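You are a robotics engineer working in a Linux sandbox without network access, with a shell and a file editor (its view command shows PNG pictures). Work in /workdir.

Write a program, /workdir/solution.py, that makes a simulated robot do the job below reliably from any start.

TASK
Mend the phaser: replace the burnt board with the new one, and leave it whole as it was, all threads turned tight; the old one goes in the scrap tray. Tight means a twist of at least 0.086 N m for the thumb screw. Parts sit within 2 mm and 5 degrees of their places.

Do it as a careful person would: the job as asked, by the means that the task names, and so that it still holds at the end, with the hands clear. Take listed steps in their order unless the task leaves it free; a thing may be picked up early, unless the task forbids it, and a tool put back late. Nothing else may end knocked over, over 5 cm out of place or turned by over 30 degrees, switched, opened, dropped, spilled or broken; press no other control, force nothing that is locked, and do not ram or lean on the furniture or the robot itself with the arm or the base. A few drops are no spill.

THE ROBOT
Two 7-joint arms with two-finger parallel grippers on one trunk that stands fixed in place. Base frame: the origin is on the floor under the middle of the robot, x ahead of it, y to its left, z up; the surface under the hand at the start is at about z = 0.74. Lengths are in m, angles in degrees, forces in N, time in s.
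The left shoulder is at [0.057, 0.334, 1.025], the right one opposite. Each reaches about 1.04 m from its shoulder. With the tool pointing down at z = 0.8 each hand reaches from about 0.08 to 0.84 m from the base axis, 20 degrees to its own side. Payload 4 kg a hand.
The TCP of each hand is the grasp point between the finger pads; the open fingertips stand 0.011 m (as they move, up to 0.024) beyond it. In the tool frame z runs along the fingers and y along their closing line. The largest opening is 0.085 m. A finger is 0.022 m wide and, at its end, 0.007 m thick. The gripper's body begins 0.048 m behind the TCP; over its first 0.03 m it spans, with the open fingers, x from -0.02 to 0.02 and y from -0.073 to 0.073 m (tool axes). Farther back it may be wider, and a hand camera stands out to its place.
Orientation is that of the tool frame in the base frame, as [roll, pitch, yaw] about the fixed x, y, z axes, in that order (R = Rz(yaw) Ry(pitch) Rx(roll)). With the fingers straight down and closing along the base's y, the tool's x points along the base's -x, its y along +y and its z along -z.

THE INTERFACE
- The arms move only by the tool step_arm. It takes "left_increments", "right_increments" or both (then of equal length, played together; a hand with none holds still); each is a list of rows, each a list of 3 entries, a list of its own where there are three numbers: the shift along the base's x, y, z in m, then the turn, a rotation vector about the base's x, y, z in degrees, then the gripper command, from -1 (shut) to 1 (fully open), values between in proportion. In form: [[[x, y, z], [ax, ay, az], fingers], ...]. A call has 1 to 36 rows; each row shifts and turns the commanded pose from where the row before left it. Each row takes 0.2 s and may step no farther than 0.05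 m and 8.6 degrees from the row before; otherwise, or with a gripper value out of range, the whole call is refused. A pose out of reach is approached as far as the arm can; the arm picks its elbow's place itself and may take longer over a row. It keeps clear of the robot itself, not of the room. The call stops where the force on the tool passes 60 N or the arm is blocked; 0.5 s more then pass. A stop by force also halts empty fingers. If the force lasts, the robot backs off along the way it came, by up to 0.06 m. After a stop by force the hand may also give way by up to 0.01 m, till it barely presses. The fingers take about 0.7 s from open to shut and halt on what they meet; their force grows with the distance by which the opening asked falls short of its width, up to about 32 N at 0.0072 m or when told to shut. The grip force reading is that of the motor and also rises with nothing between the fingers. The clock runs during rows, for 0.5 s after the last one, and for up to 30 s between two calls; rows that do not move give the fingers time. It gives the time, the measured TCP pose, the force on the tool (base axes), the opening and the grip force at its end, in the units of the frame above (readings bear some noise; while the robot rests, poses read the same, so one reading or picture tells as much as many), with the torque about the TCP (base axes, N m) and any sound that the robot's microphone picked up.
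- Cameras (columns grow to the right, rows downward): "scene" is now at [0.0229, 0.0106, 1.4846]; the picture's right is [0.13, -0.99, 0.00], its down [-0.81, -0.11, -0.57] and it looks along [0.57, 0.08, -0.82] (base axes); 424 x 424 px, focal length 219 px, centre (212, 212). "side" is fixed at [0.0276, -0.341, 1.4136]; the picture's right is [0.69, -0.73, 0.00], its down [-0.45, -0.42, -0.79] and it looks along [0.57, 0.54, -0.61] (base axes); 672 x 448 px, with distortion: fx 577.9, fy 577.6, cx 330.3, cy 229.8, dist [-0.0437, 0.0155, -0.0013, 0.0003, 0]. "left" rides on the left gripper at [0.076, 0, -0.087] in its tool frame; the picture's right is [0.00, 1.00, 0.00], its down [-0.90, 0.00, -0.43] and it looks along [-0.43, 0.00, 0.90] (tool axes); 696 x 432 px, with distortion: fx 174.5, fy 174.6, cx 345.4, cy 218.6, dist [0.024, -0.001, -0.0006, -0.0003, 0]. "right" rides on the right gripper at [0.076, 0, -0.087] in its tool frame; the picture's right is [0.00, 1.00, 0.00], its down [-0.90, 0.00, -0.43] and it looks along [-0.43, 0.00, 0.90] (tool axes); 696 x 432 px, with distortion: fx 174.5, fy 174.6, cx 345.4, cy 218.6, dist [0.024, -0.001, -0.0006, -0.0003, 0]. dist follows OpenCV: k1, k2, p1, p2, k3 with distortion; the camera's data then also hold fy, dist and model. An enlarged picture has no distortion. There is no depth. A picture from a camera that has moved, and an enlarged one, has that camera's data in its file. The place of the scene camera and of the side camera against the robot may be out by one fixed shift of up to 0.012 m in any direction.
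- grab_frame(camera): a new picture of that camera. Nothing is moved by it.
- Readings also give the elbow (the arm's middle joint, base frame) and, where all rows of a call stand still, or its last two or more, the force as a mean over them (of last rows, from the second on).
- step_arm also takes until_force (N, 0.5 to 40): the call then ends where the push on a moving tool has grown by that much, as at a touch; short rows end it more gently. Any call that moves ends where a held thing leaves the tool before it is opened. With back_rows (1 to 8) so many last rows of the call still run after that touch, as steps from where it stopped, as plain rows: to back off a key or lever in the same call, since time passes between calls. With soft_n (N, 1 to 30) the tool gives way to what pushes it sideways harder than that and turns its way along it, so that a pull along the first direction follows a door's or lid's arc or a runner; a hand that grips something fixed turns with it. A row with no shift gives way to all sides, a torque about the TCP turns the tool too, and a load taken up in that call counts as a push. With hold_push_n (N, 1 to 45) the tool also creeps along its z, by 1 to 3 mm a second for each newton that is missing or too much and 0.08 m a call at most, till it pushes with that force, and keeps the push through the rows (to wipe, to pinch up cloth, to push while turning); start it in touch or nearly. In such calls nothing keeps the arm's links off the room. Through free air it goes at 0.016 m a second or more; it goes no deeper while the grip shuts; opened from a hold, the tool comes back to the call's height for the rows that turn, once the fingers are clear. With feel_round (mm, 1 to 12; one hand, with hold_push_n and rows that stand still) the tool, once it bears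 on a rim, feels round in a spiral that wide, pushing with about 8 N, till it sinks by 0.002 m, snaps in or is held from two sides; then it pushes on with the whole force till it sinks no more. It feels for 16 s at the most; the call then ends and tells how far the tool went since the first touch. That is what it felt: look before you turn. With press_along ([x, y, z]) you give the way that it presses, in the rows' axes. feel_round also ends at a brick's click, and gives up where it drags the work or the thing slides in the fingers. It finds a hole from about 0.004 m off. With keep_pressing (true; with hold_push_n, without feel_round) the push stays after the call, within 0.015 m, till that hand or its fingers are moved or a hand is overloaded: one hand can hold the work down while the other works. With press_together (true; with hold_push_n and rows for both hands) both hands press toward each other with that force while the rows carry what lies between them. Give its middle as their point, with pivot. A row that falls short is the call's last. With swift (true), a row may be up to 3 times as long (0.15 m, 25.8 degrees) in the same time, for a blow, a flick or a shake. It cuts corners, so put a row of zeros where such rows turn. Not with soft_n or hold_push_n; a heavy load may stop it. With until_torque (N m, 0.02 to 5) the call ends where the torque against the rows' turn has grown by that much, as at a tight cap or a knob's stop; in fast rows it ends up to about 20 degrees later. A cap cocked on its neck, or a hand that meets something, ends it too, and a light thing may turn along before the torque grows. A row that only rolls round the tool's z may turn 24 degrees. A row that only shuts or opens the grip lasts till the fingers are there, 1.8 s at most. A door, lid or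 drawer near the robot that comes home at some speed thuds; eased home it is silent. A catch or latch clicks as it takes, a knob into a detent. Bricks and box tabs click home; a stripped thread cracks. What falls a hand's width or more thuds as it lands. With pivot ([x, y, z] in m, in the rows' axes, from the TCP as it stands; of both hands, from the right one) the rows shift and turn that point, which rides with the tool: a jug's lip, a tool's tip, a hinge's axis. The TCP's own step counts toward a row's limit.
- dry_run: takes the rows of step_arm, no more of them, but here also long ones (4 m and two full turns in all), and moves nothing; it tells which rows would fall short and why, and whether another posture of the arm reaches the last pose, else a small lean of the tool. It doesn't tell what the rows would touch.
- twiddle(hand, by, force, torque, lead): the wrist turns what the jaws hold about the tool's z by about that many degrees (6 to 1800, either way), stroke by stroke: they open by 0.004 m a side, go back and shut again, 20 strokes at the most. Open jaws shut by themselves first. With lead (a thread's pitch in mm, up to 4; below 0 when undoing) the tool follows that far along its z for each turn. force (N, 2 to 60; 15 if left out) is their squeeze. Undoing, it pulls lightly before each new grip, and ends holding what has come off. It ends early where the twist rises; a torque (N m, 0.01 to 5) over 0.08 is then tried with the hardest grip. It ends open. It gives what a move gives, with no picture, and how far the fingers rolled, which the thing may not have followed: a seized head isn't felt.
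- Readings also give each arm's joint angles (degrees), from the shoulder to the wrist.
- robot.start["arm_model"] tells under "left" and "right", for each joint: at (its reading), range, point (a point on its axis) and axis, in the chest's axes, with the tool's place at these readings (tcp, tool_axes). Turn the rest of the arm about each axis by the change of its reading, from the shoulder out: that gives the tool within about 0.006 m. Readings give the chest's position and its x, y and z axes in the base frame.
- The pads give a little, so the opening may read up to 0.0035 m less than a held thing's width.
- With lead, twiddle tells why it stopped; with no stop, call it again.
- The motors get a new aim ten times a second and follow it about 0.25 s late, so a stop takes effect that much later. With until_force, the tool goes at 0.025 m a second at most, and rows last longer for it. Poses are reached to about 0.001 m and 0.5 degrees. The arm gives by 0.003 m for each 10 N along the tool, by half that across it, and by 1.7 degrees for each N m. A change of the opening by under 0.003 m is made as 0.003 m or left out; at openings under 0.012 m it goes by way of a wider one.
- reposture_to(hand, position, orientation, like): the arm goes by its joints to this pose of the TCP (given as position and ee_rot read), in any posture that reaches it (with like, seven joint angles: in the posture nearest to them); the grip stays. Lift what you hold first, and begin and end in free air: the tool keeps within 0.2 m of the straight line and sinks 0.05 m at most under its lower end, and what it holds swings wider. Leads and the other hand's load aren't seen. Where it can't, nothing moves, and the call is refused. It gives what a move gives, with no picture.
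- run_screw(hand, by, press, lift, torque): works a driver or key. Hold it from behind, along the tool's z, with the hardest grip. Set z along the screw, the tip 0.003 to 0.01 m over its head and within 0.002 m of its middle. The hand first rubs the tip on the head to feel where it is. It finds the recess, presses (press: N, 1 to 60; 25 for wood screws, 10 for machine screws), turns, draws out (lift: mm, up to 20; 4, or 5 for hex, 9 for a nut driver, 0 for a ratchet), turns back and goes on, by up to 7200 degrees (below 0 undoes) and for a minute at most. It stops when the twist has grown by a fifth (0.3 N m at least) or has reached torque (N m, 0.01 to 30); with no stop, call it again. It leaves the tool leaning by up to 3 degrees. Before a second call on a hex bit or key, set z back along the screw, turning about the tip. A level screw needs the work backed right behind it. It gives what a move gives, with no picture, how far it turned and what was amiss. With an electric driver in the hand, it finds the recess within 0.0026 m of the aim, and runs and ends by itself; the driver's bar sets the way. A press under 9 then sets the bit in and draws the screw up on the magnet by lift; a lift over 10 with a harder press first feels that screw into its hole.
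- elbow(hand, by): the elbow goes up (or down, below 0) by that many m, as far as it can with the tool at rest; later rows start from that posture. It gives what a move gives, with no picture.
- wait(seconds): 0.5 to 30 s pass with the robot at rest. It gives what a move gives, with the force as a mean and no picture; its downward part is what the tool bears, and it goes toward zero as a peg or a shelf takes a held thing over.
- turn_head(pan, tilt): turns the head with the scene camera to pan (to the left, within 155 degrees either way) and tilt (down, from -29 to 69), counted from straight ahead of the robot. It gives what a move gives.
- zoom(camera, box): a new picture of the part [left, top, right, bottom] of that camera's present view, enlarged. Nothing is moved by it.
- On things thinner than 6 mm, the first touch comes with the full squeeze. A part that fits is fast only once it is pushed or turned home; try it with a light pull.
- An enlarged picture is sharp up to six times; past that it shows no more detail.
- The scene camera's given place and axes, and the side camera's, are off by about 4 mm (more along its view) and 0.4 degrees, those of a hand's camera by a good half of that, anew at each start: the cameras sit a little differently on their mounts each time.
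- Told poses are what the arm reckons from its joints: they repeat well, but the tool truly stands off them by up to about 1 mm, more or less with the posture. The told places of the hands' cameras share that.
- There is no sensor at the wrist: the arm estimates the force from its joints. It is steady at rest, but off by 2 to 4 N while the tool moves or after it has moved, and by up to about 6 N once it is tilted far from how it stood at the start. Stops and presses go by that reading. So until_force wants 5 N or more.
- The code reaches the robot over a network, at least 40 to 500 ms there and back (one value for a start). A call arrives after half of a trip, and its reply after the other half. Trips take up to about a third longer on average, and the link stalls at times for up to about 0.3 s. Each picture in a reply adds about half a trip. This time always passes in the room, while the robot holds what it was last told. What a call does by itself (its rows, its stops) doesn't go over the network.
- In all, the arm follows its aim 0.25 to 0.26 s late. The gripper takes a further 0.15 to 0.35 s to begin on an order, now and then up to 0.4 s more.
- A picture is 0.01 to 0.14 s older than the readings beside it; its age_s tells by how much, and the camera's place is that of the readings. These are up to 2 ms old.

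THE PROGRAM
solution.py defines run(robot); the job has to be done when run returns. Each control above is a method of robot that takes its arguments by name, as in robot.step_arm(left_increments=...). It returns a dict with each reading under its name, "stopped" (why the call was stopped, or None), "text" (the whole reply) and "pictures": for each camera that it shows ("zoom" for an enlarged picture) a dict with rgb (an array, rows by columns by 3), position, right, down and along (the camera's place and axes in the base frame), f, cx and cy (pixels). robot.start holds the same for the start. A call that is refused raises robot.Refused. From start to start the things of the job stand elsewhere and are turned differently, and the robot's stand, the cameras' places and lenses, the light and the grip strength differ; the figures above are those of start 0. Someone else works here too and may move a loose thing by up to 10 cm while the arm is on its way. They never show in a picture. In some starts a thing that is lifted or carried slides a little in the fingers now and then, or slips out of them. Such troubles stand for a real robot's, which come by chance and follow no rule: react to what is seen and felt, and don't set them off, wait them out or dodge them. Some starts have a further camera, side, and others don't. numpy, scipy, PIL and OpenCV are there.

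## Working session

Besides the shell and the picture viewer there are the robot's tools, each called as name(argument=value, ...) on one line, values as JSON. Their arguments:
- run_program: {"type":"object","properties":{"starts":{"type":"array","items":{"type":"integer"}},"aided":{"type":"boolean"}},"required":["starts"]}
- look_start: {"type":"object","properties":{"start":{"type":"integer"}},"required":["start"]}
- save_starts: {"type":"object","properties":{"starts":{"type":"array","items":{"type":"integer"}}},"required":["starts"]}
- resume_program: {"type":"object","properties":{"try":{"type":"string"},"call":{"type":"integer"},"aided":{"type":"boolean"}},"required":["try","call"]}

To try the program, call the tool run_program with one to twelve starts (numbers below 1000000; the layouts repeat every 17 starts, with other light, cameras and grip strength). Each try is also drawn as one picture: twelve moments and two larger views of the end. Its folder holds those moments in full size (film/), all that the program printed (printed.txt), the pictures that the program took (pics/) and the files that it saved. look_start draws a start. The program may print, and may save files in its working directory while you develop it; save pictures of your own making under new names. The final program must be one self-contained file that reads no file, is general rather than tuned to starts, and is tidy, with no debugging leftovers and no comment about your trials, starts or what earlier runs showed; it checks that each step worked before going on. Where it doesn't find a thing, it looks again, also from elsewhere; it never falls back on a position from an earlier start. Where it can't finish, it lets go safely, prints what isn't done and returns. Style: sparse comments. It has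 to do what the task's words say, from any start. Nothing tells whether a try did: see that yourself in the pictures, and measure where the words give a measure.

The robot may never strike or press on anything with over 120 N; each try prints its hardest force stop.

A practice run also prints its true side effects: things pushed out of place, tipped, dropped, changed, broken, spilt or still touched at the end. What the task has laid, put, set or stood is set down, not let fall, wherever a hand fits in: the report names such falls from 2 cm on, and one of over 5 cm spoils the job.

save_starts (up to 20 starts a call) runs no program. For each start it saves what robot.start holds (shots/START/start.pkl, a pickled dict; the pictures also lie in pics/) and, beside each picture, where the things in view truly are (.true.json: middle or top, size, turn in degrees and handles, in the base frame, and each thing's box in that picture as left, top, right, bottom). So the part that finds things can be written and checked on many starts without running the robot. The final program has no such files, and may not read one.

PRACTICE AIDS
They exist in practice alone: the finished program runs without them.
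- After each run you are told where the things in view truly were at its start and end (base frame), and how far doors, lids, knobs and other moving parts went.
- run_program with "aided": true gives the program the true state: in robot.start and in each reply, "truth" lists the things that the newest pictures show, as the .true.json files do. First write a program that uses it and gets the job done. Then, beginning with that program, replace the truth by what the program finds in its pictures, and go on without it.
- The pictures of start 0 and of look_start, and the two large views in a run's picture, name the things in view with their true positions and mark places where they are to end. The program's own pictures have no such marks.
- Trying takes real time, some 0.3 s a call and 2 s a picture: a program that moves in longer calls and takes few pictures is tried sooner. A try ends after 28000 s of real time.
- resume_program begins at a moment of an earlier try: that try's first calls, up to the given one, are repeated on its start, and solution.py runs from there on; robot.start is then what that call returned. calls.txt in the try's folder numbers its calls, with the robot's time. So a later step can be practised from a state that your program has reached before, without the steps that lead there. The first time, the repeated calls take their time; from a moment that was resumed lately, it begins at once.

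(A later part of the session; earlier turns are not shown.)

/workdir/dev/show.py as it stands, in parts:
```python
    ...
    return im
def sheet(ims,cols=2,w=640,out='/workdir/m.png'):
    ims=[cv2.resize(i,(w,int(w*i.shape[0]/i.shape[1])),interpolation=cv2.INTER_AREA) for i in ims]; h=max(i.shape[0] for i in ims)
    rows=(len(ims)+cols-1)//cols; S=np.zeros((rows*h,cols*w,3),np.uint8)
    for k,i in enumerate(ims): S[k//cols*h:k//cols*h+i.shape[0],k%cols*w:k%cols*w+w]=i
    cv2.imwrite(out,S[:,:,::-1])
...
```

```bash
cd /workdir && sed -n 900,1410p solution.py
```

```text
        low = hand.pos[2] < pose.z + grasp.grip + 0.004
        if low and (not loose or measure_near(hand.look(pose.point(), thing.half), thing, pose)):
            hand.settle(pose.point(z=grasp.grip))
            if hand.clasp(thing, pose):
                return True
        hand.move(pose.point(z=grasp.grip + 0.03))
        return False

    def pick_for(self, hand, thing, seat):
        """Pick a thing off the table in such a way that this hand can also seat it; tells whether it is held."""
        pose, ways = self.locate(hand, thing), []
        for flip, angle in product((0, 180), np.arange(-12, 12.1, 0.5)):
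            start, end = hand.yaw_for(pose.yaw + flip), hand.yaw_for(seat.yaw + flip)
            if None not in (start, end):
                first, last = angle * turned(start)[:, 1], angle * turned(end)[:, 1]
                if hand.reaches(pose.point(z=0.05), first) and hand.reaches(at(seat.xy, RIM + 0.036), last):
                    ways.append((abs(angle) + abs(start) / 400 + abs(end) / 200, start, first))
        if ways:
            return self.pick(hand, thing, pose, *min(ways, key=lambda way: way[0])[1:])
        return self.lay_out(thing)

    def lay_out(self, thing):
        """Move a thing that lies askew or awkwardly far off to a free place on the table."""
        place = self.free_spot(self.hands, thing.grasp.radius)
        in_case = thing is not PLATE and apart(self.seen[thing.name].xy, self.pedal.xy) < 0.03
        hand = self.right if in_case else self.nearer(self.seen[thing.name].point(z=0.05))
        pose = self.sight(hand, thing)
        lean = hand.lean_for(pose.point(z=0.03), turned(pose.yaw)[:, 1] if thing is PLATE else None)
        yaw = pose.yaw if thing is PLATE else self.pedal.yaw if in_case or not lean.any() else bearing(lean) - 90
        hand.grip(thing.grasp.opening + 0.008)
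        self.hover(hand, at(pose.xy, RIM + 0.05), hand.yaw_for(yaw, 180))
        hand.move(pose.point(z=thing.grasp.top + 0.015), lean=lean)
        hand.touch(TABLE + 0.004)
        hand.move(hand.aim + 0.002 * UP)
        if hand.clasp(thing, pose._replace(z=hand.pos[2] - thing.grasp.grip)):
            if in_case and hand.pos[2] < RIM:
                self.unplug()
            self.set_down(hand, Pose(place, thing.down, pose.yaw), 0.025)
        return False

    def carry(self, hand, pose, above):
        grasp = hand.held.thing.grasp
        goal, yaw, lean = hand.grip_for(pose)
        self.travel(hand, goal + above * UP, yaw, lean, grasp.grip + grasp.hang, grasp.radius)
        if hand.aim[2] > goal[2] + above + 0.002:
            hand.move(goal + above * UP, step=0.01)

    def carry_to(self, hand, holder, y, z, above):
        """Carry the held thing over a place in the block or the tray, following that if it has been moved."""
        for attempt in range(6):
            guess = self.seen[holder.name]
            self.carry(hand, guess.moved(0, y, z)._replace(yaw=0), above + 0.01 * attempt)
            pose = measure(hand.look(guess.point(), holder.half), holder, guess)
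            self.seen[holder.name] = pose or spot(hand.look(), holder, guess, 0.14) or self.find(holder, guess)
            if pose and apart(pose.xy, guess.xy) < 0.02:
                return pose.moved(0, y, z)._replace(yaw=0)
        raise Stuck(f"the {holder.name} can't be made out")

    def check_grip(self, hand):
        """See where the held thing sits in the fingers now; tells whether it could be seen."""
        thing = hand.held.thing
        pose = measure_near(hand.look(hand.carried().point(), thing.half), thing, hand.carried())
        if pose:
            hand.hold(thing, pose)
        return pose is not None

    def insert(self, hand, pose, depth, slack):
        """Lower the held part into its seat, trying round about if it catches; tells whether it got there."""
        goal, yaw, lean = hand.grip_for(pose)
        hand.move(goal + (depth + 0.004) * UP, yaw, lean, step=0.01)
        for offset in SEARCH:
            hand.settle(goal + at(offset, depth + 0.002))
            if not hand.touch(goal[2] - 0.008):
                break
            if hand.pos[2] < goal[2] + slack:
                return True
            hand.move(at(hand.aim, goal[2] + depth + 0.003))
        return False

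    def plug_in(self, hand, seat):
        """Ease the held board's plugs into the sockets' mouths and push; tells whether they went in."""
        goal, yaw, lean = hand.grip_for(seat)
        hand.move(goal + 0.012 * UP, yaw, lean, step=0.01)
        for offset in SEARCH[:5]:
            hand.settle(goal + at(offset, 0.009))
            hand.move(goal + at(offset, 0.0035), step=0.001)
            hand.wiggle()
            hand.press(GRIPPED_PUSH, goal[2] + 0.002)
            hand.ease()
            if hand.pos[2] < goal[2] + 0.003:
                return True
            hand.move(goal + at(offset, 0.01), step=0.003)
        return False

    def release(self, hand, thing):
        hand.grip(thing.grasp.opening)
        hand.move(hand.aim + 0.025 * UP)

    def set_down(self, hand, pose, above=0.012):
        """Carry the held thing to a place and let go of it where it stands."""
        thing = hand.held.thing
        self.carry(hand, pose, above)
        hand.touch(hand.grip_for(pose)[0][2] - 0.008)
        self.seen[thing.name] = hand.carried()._replace(z=pose.z)
        self.release(hand, thing)

    def put_back(self, hand):
        """Lay the held thing down where it came from, so that it can be taken afresh."""
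        self.set_down(hand, self.seen[hand.held.thing.name])
        return False

    def drag(self, hand, pose):
        """Draw a thing a little away from the jig with the fingertips, to make room round it."""
        hand.grip(0)
        hand.move(pose.point(z=0.012))
        hand.touch(pose.z - 0.006)
        hand.move(hand.aim + at(turned(bearing(pose.xy - self.pedal.xy)) @ [0.03, 0], -0.001), step=0.005)
        hand.move(hand.aim + 0.03 * UP)
        return False

    def turn_over(self, thing, underside):
        """Lift an upturned thing by its edges, and let the other hand take it by its handle and set it down."""
        giver = self.nearer(self.find(underside, self.seen[thing.name]._replace(z=underside.down), 0.35).point(z=0.05))
        taker, meeting = self.other(giver), at(self.free_spot(self.hands, thing.grasp.radius), TABLE + 0.15)
        giver.grip(0.085)
        pose = self.locate(giver, underside)
        yaw = giver.yaw_for(pose.yaw + 90, 180)
        if not self.pick(giver, underside, pose, yaw, giver.lean_for(pose.point(z=0.02), turned(yaw)[:, 1])):
            return self.drag(giver, pose)
        self.carry(giver, Pose(meeting[:2], underside.down, pose.yaw), 0.03)
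        giver.move(meeting, 90 * giver.sign, (-90 * giver.sign, 0))
        face = meeting + [0, giver.sign * EDGE_GRIP, 0]
        taker.grip(thing.grasp.opening)
        taker.move(face + [0, taker.sign * 0.06, 0], 0, (-90 * taker.sign, 0))
        taker.move(face + [0, taker.sign * thing.grasp.grip, 0], step=0.008)
        keeper = taker if taker.clasp(thing, Pose(face[:2], face[2], 0)) else giver
        idle = self.other(keeper)
        idle.grip(0.075)
        idle.move(idle.aim + [0, idle.sign * 0.1, 0])
        keeper.move(lean=(0, 0))
        self.set_down(keeper, Pose(meeting[:2], keeper.held.thing.down, 180), 0.025)
        return False

    def retrieve(self, thing, underside):
        """Look for a thing that has slipped out of the fingers; tells whether it lies flat on the table."""
        hand = self.nearer(self.seen[thing.name].point(z=0.05))
        try:
            pose = self.sight(hand, thing)
        except Stuck:
            return self.turn_over(thing, underside)
        if pose.z < thing.down + 0.008 and apart(pose.xy, self.seen[TRAY.name].xy) > 0.05:
            with suppress(Stuck):
                return self.locate(hand, thing, pose._replace(z=thing.down))
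        return self.lay_out(thing)

    def patiently(self, step, *arguments):
        """Repeat a step, which looks afresh each time, until it reports success."""
        for _ in range(8):
            try:
                if step(*arguments):
                    return
            except Lost as lost:
                thing, self.seen[thing.name] = lost.args
                if thing is SCREW:
                    self.patiently(self.retrieve_screw, *arguments)
                else:
                    self.patiently(self.retrieve, *SIDES[thing.name])
            for hand in self.hands:
                self.park(hand)
        raise Stuck('it failed time and again')

    # The screws

    def screw_hand(self, side):
        return self.nearer(self.pedal.point(0, side * SCREW_AT, 0.025))

    def seat(self, side):
        return self.pedal.moved(0, side * SCREW_AT)._replace(z=PLATE_ON, yaw=0)

    def berth(self, side):
        return self.seen[BLOCK.name].moved(0, side * PARKED_AT)._replace(yaw=0)

    def see_head(self, hand, guess, lean):
        """Measure a standing screw from just above it, or give None."""
        hand.grip(BY_HEAD.opening)
        hand.roll(0)
        for ahead, above in ((0, 0.036), (0.008, 0.04), (0.004, 0.05)):
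            self.travel(hand, guess.point(ahead, 0, above), 0, lean)
            screw = measure_head(hand.look(guess.point(z=0.012), 0.04), guess)
            if screw:
                return screw
        return None

    def strokes(self, hand, count, way):
        """Spin a loose screw, clockwise from above if way is 1, following its thread."""
        hand.held = None
        ends = sorted((0, hand.sign * STROKE), reverse=way > 0)
        for _ in range(count):
            rows = hand.grip_row(BY_HEAD.opening) + hand.roll_rows(ends[0]) + [hand.row()] + hand.grip_row(0)
            hand.go(rows + hand.roll_rows(ends[1], -way * PITCH * STROKE / 360))

    def unscrew(self, hand):
        """Turn the gripped screw out of its thread."""
        self.strokes(hand, 8, -1)
        if not any('come off' in hand.twiddle(by=-720, lead=-PITCH * 1000) for _ in range(4)):
            raise Stuck("a thumb screw doesn't come out")
        hand.grip(0)
        freed = Pose(hand.pos[:2], hand.pos[2] - BY_HEAD.grip, hand.yaw)
        hand.hold(SCREW, measure_head(hand.look(freed.point(), SCREW.half), freed) or freed)

    def undo_screw(self, side, loose=False):
        if side in self.parked:
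            return True
        hand, seat = self.screw_hand(side), self.seat(side).moved(z=loose * THREAD)
        lean = hand.lean_for(seat.point(z=0.02))
        screw = self.see_head(hand, seat, lean)
        if not screw or not self.pick(hand, SCREW, screw, 0, lean):
            return False
        if not loose:
            self.unscrew(hand)
        hand.move(hand.aim + 0.012 * UP, step=0.004)
        hand.roll(0)
        self.park_screw(hand, side)
        return True

    def park_screw(self, hand, side):
        """Stand the held screw in its hole in the block."""
        for _ in range(3):
            hole = self.carry_to(hand, BLOCK, side * PARKED_AT, 0, 0.045)
            self.check_grip(hand)
            if self.insert(hand, hole, SHANK, SHANK / 2):
                self.parked.add(side)
                return self.release(hand, SCREW)
        raise Stuck("a thumb screw doesn't go into the block")

    def start_screw(self, hand, side):
        """Take a screw from the block and stand it on its thread; gives the hole's pose, or None."""
        seat = self.seat(side)
        lean = hand.lean_for(seat.point(z=0.023))
        self.locate(hand, BLOCK)
        screw = self.see_head(hand, self.berth(side), lean)
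        if not screw or not self.pick(hand, SCREW, screw, 0, lean):
            return None
        self.parked.remove(side)
        self.carry(hand, seat, 0.03)
        hole, share = fit(hand.look(seat.point(z=0.015), 0.04), HOLE, seat, 0.003, 0)
        hole = hole if share > 0.5 else seat
        if self.check_grip(hand) and self.insert(hand, hole.moved(z=THREAD), SHANK - THREAD, 0.0023):
            return hole
        return self.park_screw(hand, side)

    def tighten(self, hand, hole):
        """Turn a screw until its twist has halted the fingers at once twice running, since one stop may be noise."""
        halts = 0
        for _ in range(9):
            reached = 'torque asked' in hand.twiddle(by=720, lead=PITCH * 1000, torque=TORQUE)
            halts = halts + 1 if reached and abs(hand.reply['fingers rolled']) < 12 else 0
            if halts == 2:
                return
            hand.grip(BY_HEAD.opening)
            hand.settle(hole.point(z=BY_HEAD.grip))
        raise Stuck("a thumb screw doesn't tighten")

    def fit_screw(self, side):
        hand = self.screw_hand(side)
        hole = self.start_screw(hand, side)
        if not hole:
            return False
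        hand.grip(BY_HEAD.opening)
        hand.move(lean=hand.lean_for(hole.point(z=0.02)))
        hand.settle(hole.point(z=THREAD + BY_HEAD.grip))
        self.strokes(hand, 7, 1)
        self.tighten(hand, hole)
        self.release(hand, SCREW)
        if self.probe(hand, hole.point(z=HEAD_TOP)) < SEATED:
            return True
        self.patiently(self.undo_screw, side)
        return False

    def retrieve_screw(self, side):
        """Bring a screw that has slipped out of the fingers to the block, unless it has fallen into its hole there."""
        hand = self.screw_hand(side)
        if self.see_head(hand, self.berth(side), hand.lean_for(self.berth(side).point(z=0.04))):
            self.parked.add(side)
        if self.undo_screw(side, loose=True):
            return True
        hand = self.nearer(at(self.seen[SCREW.name].xy, RIM), self.berth(side).point())
        place = Pose(self.free_spot([hand], 0.07, 0.13), TABLE + 0.009, 90 * hand.sign)
        for _ in range(8):
            view, screw, tilt = self.see_fallen(hand, self.berth(-side) if -side in self.parked else self.seat(-side))
            if apart(screw.xy, place.xy) > 0.03 or tilt > 90 or (tilt and abs(wrap(screw.yaw - place.yaw)) > 25):
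                self.lay_screw(hand, clear_grip(view, screw, tilt, self.pedal), screw, tilt, place)
            elif self.raise_screw(hand, screw, tilt):
                self.park_screw(hand, side)
                return True
        raise Stuck("a dropped thumb screw can't be picked up")

    def see_fallen(self, hand, other):
        """Look straight down all round where a screw was last seen; gives the view, the screw's pose and its tilt."""
        for offset in sorted(product(0.06 * np.arange(-2, 3), repeat=2), key=np.linalg.norm):
            screw = self.seen[SCREW.name].moved(*offset)
            for least in (9, 12):
                above, yaw = at(np.minimum(screw.xy, self.pedal.xy + [0.1, 1]), RIM + 0.03), 90 * hand.sign
                self.hover(hand, above - at(attitude(yaw, hand.lean_for(above)).apply(CAMERA), 0), yaw)
                view = hand.look(at(above, TABLE), 0.1)
                score, screw, tilt = measure_fallen(view, above[:2], other.point(z=HEAD_MIDDLE))
                if score < least:
                    break
            else:
                self.seen[SCREW.name] = screw
                return view, screw, tilt
        raise Stuck("a dropped thumb screw can't be found")

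    def lay_screw(self, hand, grip, screw, tilt, place):
        """Move a fallen screw to a free place, and tip it on its side there if it stands on its head."""
        hand.grip(0.03)
        self.hover(hand, at(grip.xy, RIM + 0.03), hand.yaw_for(grip.yaw, 180))
        hand.move(grip.point(z=0.025))
        hand.touch(TABLE)
        hand.move(hand.aim + 0.0015 * UP)
        hand.grip(0)
        if 0.014 < hand.width < 0.026:
            hand.hold(SCREW, Pose(screw.xy, hand.pos[2] + 0.007, screw.yaw if tilt % 180 else hand.yaw))
            self.carry(hand, place, 0.02)
            hand.move(lean=(-65 * hand.sign * (tilt == 180), 0))
            hand.touch(TABLE)
            self.seen[SCREW.name] = place
        hand.grip(0.03)
        hand.move(hand.aim + 0.03 * UP)

    def raise_screw(self, hand, screw, tilt):
        """Grip a screw on the table, aslant if it is lying, and swing it upright; tells whether it is held."""
        out, up = np.sin(np.radians(tilt)), np.cos(np.radians(tilt))
        base = screw.moved(-HEAD_MIDDLE * out)._replace(z=TABLE + max(0.0085 - 0.007 * up, SHANK * up))
        grip, slant = base.point(0.004 * out, 0, 0.002), np.clip(tilt, 12, 30)
        hand.grip(BY_HEAD.opening)
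        self.hover(hand, grip + 0.04 * UP, hand.yaw_for(screw.yaw))
        hand.move(grip + 0.02 * UP, lean=(tilt - slant) * turned(screw.yaw)[:, 1])
        hand.touch(grip[2])
        held = hand.clasp(SCREW, base)
        hand.move(at(hand.aim, RIM + 0.06))
        hand.move(at(self.seen[BLOCK.name].xy, RIM + 0.06), 0, (0, -slant))
        return held

    # The plate

    def take_plate_off(self):
        if PLATE.name in self.seen:
            return True
        hand = self.nearer(self.pedal.point(z=0.04))
        place = Pose(self.free_spot([hand], BY_PAD.radius), PLATE_DOWN, self.pedal.yaw)
        hand.grip(0.085)
        plate = self.locate(hand, PEDAL)
        if not self.pick(hand, PLATE, plate, plate.yaw, hand.lean_for(plate.point(z=0.026), turned(plate.yaw)[:, 1])):
            return False
        self.set_down(hand, place)
        return True

    def put_plate_on(self):
        hand = self.nearer(self.seen[PLATE.name].point(z=0.05), self.pedal.point(z=0.04))
        hand.grip(0.085)
        self.see_case(hand)
        seat = self.pedal._replace(z=PLATE_ON)
        if not self.pick_for(hand, PLATE, seat):
            return False
        self.carry(hand, seat, 0.012)
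        if not (self.check_grip(hand) and self.insert(hand, seat, 0.0025, 0.0012)):
            return self.put_back(hand)
        self.release(hand, PLATE)
        height = self.probe(hand, seat.point(z=BY_PAD.top))
        hand.grip(0.085)
        plate = self.locate(hand, PEDAL, seat)
        if height < SEATED and apart(plate.xy, seat.xy) < 0.004 and abs(plate.yaw - seat.yaw) < 3:
            self.pedal = plate._replace(z=RIM)
            return True
        del self.seen[PLATE.name]
        self.patiently(self.take_plate_off)
        return False

    # The boards

    def brace(self):
        """Take the pedal's end by its walls with the left hand, coming in low."""
        hand, grip = self.left, self.pedal.point(0, 0.03, -0.009)
        hand.opening = 0.085
        hand.move(self.pedal.point(0, 0.12, 0.06), self.pedal.yaw + 90, -60 * turned(self.pedal.yaw)[:, 0], step=0.04)
        hand.move(grip, step=0.015)
        hand.grip(0)
        return abs(hand.width - 0.058) < 0.006

    def unbrace(self):
        hand = self.left
        hand.ease()
        hand.grip(0.085)
        hand.sync()
        hand.move(self.pedal.point(0, 0.12, 0.06))
        hand.move(hand.home, 0, (0, 0), step=0.045)

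    def unplug(self):
        """Pull out the board that the right hand grips, while the left one holds the pedal down in its jig."""
        hand, start = self.right, self.right.aim.copy()
        try:
            if not self.brace():
                raise Stuck("the pedal can't be held down")
            for force in BRACING:
                self.left.press(force, RIM - 0.013)
                hand.move(start + 0.016 * UP, step=0.002)
                popped = 'heard: pop' in hand.reply['text']
                case, share = fit(hand.look(self.pedal.point(), 0.08), CASE, self.pedal, 0.004, 3, 0.003)
                if popped or (share > 0.45 and apart(case.xy, self.pedal.xy) < 0.003 and case.z < RIM + 0.004):
                    return
                hand.move(start, step=0.002)
        finally:
            self.unbrace()
        raise Stuck("a board doesn't come out of its sockets")

    def pull_burnt_board(self, hand):
        view = self.see_case(hand)
        seats = [self.pedal.moved(0, way * SOCKETS_AT, BOARD_IN - RIM) for way in (1, -1)]
        board = max(seats, key=lambda seat: fit(view, BOARD, seat, 0.001, 0)[1])
        if self.pick(hand, BURNT_BOARD, board, board.yaw, hand.lean_for(board.point(z=0.05), turned(board.yaw)[:, 1])):
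            self.unplug()

    def scrap_burnt_board(self):
        hand = self.right
        hand.grip(0.085)
        if BURNT_BOARD.name in self.seen:
            self.pick_for(hand, BURNT_BOARD, self.pedal)
        else:
            self.pull_burnt_board(hand)
        if not hand.held:
            return False
        place = self.carry_to(hand, TRAY, 0, BY_CAP.hang, 0.04)
        self.set_down(hand, place)
        hand.grip(0.085)
        if not spot(hand.look(place.point(), 0.08), SCRAP, place, 0.05):
            raise Lost(BURNT_BOARD, place)
        return True

    def see_sockets(self, hand):
        """The pose that a board takes in the empty sockets, with y toward the long one."""
        view = self.see_case(hand)
        for case in (self.pedal, self.pedal._replace(yaw=self.pedal.yaw + 180)):
            if fit(view, SOCKETS, case, 0.001, 0)[1] > 0.45:
                return case.moved(0, SOCKETS_AT, BOARD_IN - RIM)
        return None

    def fit_new_board(self):
        hand = self.nearer(self.seen[NEW_BOARD.name].point(z=0.05), self.pedal.point(z=0.036))
        hand.grip(0.05)
        seat = self.see_sockets(hand)
        if not seat or not self.pick_for(hand, NEW_BOARD, seat):
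            return False
        self.carry(hand, seat, 0.035)
        if not (self.check_grip(hand) and self.plug_in(hand, seat)):
            return self.put_back(hand)
        self.release(hand, NEW_BOARD)
        cap = seat.point(z=BY_CAP.top)
        hand = min((hand, *self.hands), key=lambda hand: np.linalg.norm(hand.lean_for(cap + 0.012 * UP)))
        for _ in range(2):
            self.probe(hand, cap, BARE_PUSH)
            if self.probe(hand, cap) < SEATED:
                return True
        raise Lost(NEW_BOARD, seat)

    # The whole job

    def look_round(self):
        for hand in self.hands:
            hand.untwist()
        self.pedal = self.find(PEDAL._replace(spot=spot_pedals), Pose(np.array([0.4, 0.0]), PLATE_ON, 0))._replace(z=RIM)
        view = self.overview()
        for thing in (BLOCK, TRAY, NEW_BOARD):
            guess = self.pedal._replace(z=thing.down)
            self.seen[thing.name] = spot(view, thing, guess, 0.45) or self.find(thing, guess)
        for hand in (self.left, self.right):
            self.pedal = self.calibrate(hand)
        return True

    def steps(self):
        return [('finding the parts', self.look_round),
                ('undoing the right screw', self.undo_screw, -1),
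                ('undoing the left screw', self.undo_screw, 1),
                ('taking the plate off', self.take_plate_off),
                ('scrapping the burnt board', self.scrap_burnt_board),
                ('fitting the new board', self.fit_new_board),
                ('putting the plate on', self.put_plate_on),
                ('tightening the left screw', self.fit_screw, 1),
                ('tightening the right screw', self.fit_screw, -1)]

    def withdraw(self):
        """Set down whatever is held, and take both hands clear."""
        for hand in self.hands:
            with suppress(Stuck, Lost, self.robot.Refused):
                if hand.held:
                    hand.touch(TABLE)
            with suppress(Stuck, self.robot.Refused):
                hand.grip(min(hand.width + 0.012, 0.085))
                self.park(hand)


def run(robot):
    job = Job(robot)
    steps = job.steps()
    try:
        while steps:
            job.patiently(*steps[0][1:])
            del steps[0]
    except Exception as trouble:
        print(f'Stopped: {trouble}. Not done: {", ".join(step[0] for step in steps)}.')
    job.withdraw()
```

```bash
cd /workdir && cat > /tmp/sheet.py <<'E'
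import sys,cv2,numpy as np,glob
d=sys.argv[1]; ims=[]
for n in sys.argv[2:]:
    f=glob.glob(f'{d}/pics/{int(n):03d}_*.png')[0]; im=cv2.imread(f)
    im=cv2.resize(im,(int(im.shape[1]*264/im.shape[0]),264),interpolation=cv2.INTER_AREA)[:,:426]
    o=np.zeros((264,426,3),np.uint8); o[:,:im.shape[1]]=im
    cv2.putText(o,n,(5,22),0,0.7,(0,255,255),2); ims.append(o)
while len(ims)%3: ims.append(np.zeros_like(ims[0]))
cv2.imwrite('/workdir/m.png',np.vstack([np.hstack(ims[i:i+3]) for i in range(0,len(ims),3)]))
E
python /tmp/sheet.py runs/091_start169 160 162 165 222 224 227 278 284 293 310 315 318 338 352 367
```

```text
(no output)
```

View /workdir/m.png

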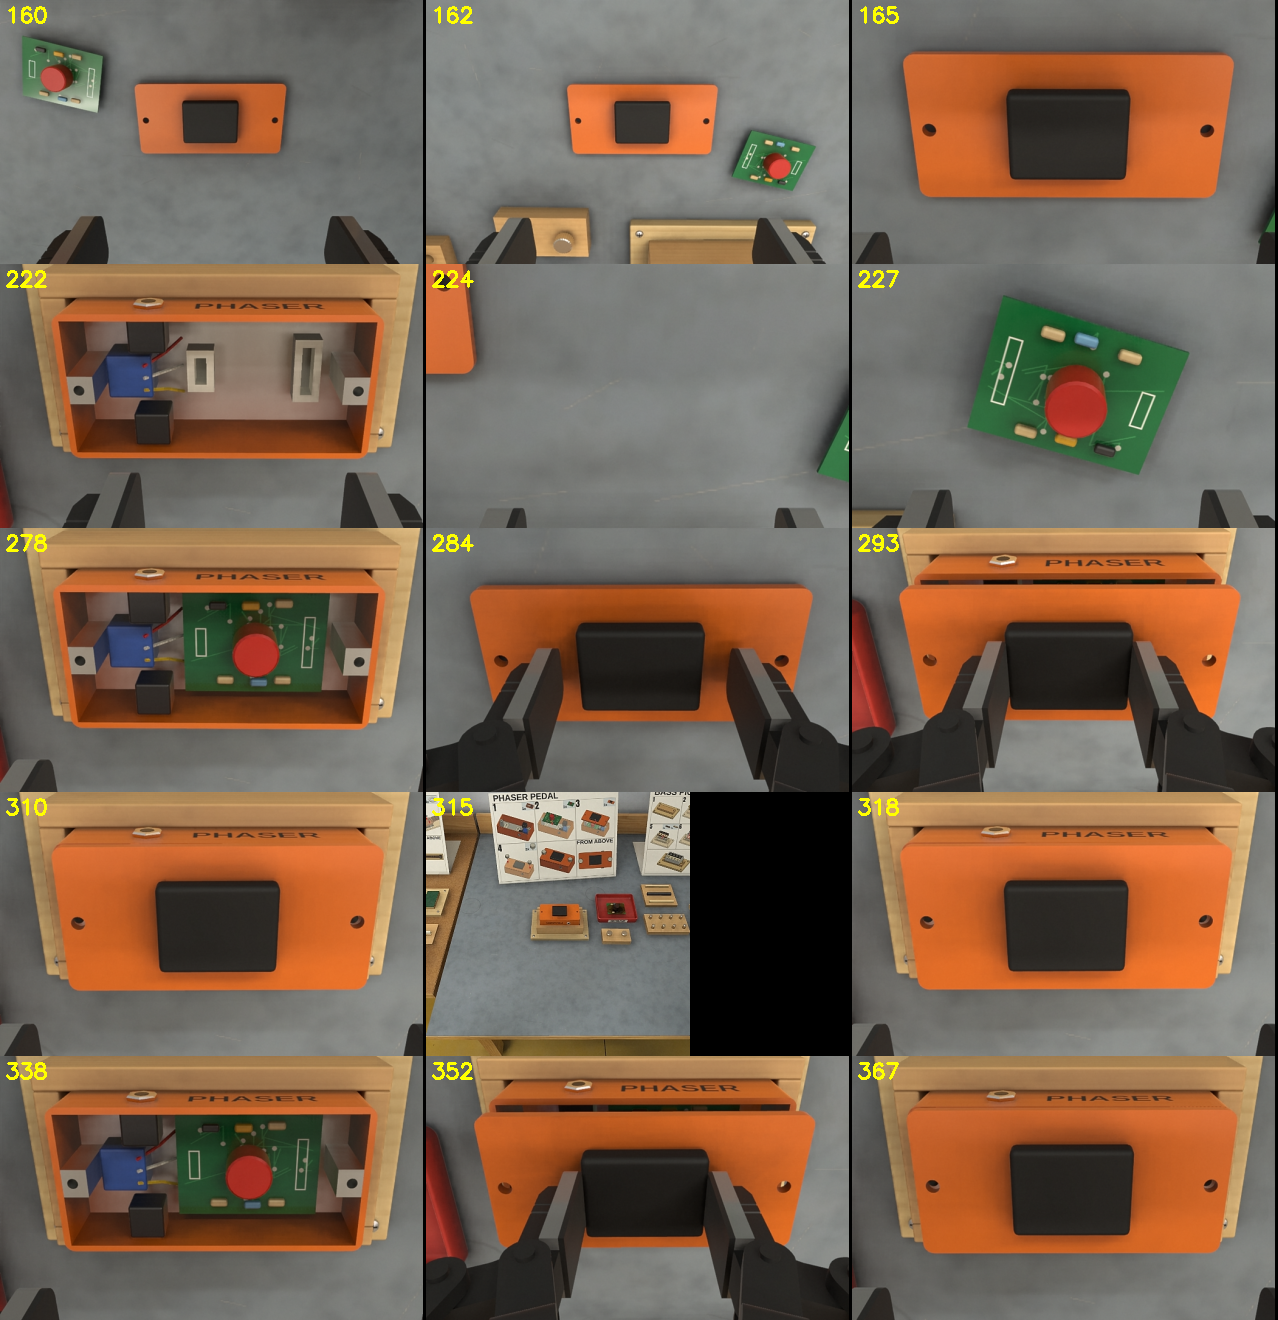

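```bash
cd /workdir && for s in 167 168 170 171 172 173 174 175 176 177 178; do echo "$s: $(ls runs/091_start$s/pics | grep png | grep -v '^000' | sed 's/_zoom.png//; s/.png//' | tr '\n' ' ')"; done; md5sum solution.py runs/091_start169/solution.py
```

```text
167: 002_right 004_left 009_scene 010 012_scene 013 018 021 023 038 040 043 053 079 083 084 095 116 120 121 133_scene 134 137 155 173 180 189 192 194 200 209 249 251 255 264 281 284 287 291 298 299 348 351 355 362 363 
168: 002_right 004_left 009_scene 010 012_scene 013 018 021 023 037 039 041 052 081 085 086 098 122 127 128 139_scene 140 143 161 177 185 194 199 201 206 215 257 259 264 272 290 292 295 299 306 307 350 353 357 361 362 
170: 002_right 004_left 009_scene 010 012_scene 013 018 021 023 025 040 042 045 055 083 087 089 090 104 126 131 132 146_scene 147 150 168 186 192 194 203 208 210 212 218 226 263 265 269 274 292 294 297 301 309 310 353 356 360 367 368 
171: 002_right 004_left 010_scene 011 013_scene 014 019 022 024 039 041 044 054 084 088 089 103 128 133 134 145_scene 146 149 167 186 193 202 207 210 215 220 263 265 269 277 293 295 298 303 310 311 359 362 366 370 371 
172: 002_right 004_left 009_scene 010 012_scene 013 018 021 023 038 040 043 053 081 085 086 100 125 129 130 144_scene 145 148 162 164 167 172 190 198 206 210 212 217 222 260 262 267 274 276 281 283 286 291 293 298 303 321 323 326 330 338 339 386 389 393 397 398 
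173: 002_right 004_left 009_scene 010 012_scene 013 018 021 023 038 040 043 053 079 083 084 096 120 124 125 139_scene 140 143 161 175 183 192 197 199 204 213 255 257 262 270 285 287 290 294 299 300 346 349 353 360 361 
174: 002_right 004_left 010_scene 011 013_scene 014 019 022 024 039 041 044 054 081 085 086 096 119 124 125 139_scene 140 143 161 180 186 195 198 200 205 214 252 254 258 264 281 283 287 291 297 298 341 344 348 352 353 
175: 002_right 004_left 010_scene 011 013_scene 014 019 021 023 037 040 042 052 079 083 084 098 122 126 127 138_scene 139 142 157 171 179 187 190 192 198 206 243 245 250 260 262 265 270 272 277 282 297 299 302 306 314 315 358 361 365 372 373 
176: 002_right 004_left 009_scene 010 012_scene 013 018 021 023 038 040 043 053 083 087 088 105 130 134 135 146_scene 147 150 168 182 189 197 201 203 208 217 255 257 261 268 286 289 292 296 304 305 352 355 359 366 367 
177: 002_right 004_left 009_scene 010 012_scene 013 018 020 022 036 039 041 050 078 082 083 093 118 122 123 137_scene 138 141 159 176 184 193 196 198 203 209 245 247 251 262 264 268 270 273 278 280 285 291 309 311 314 318 325 326 374 377 381 385 386 
178: 002_right 004_left 009_scene 010 012_scene 013 018 021 023 037 039 041 051 080 084 085 099 124 128 129 143_scene 144 147 165 182 190 199 202 204 209 218 254 256 260 269 283 285 288 293 300 301 343 346 350 357 358 
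f2b60c4f037ecc1e5755ff44e7a385da  solution.py
f2b60c4f037ecc1e5755ff44e7a385da  runs/091_start169/solution.py
```

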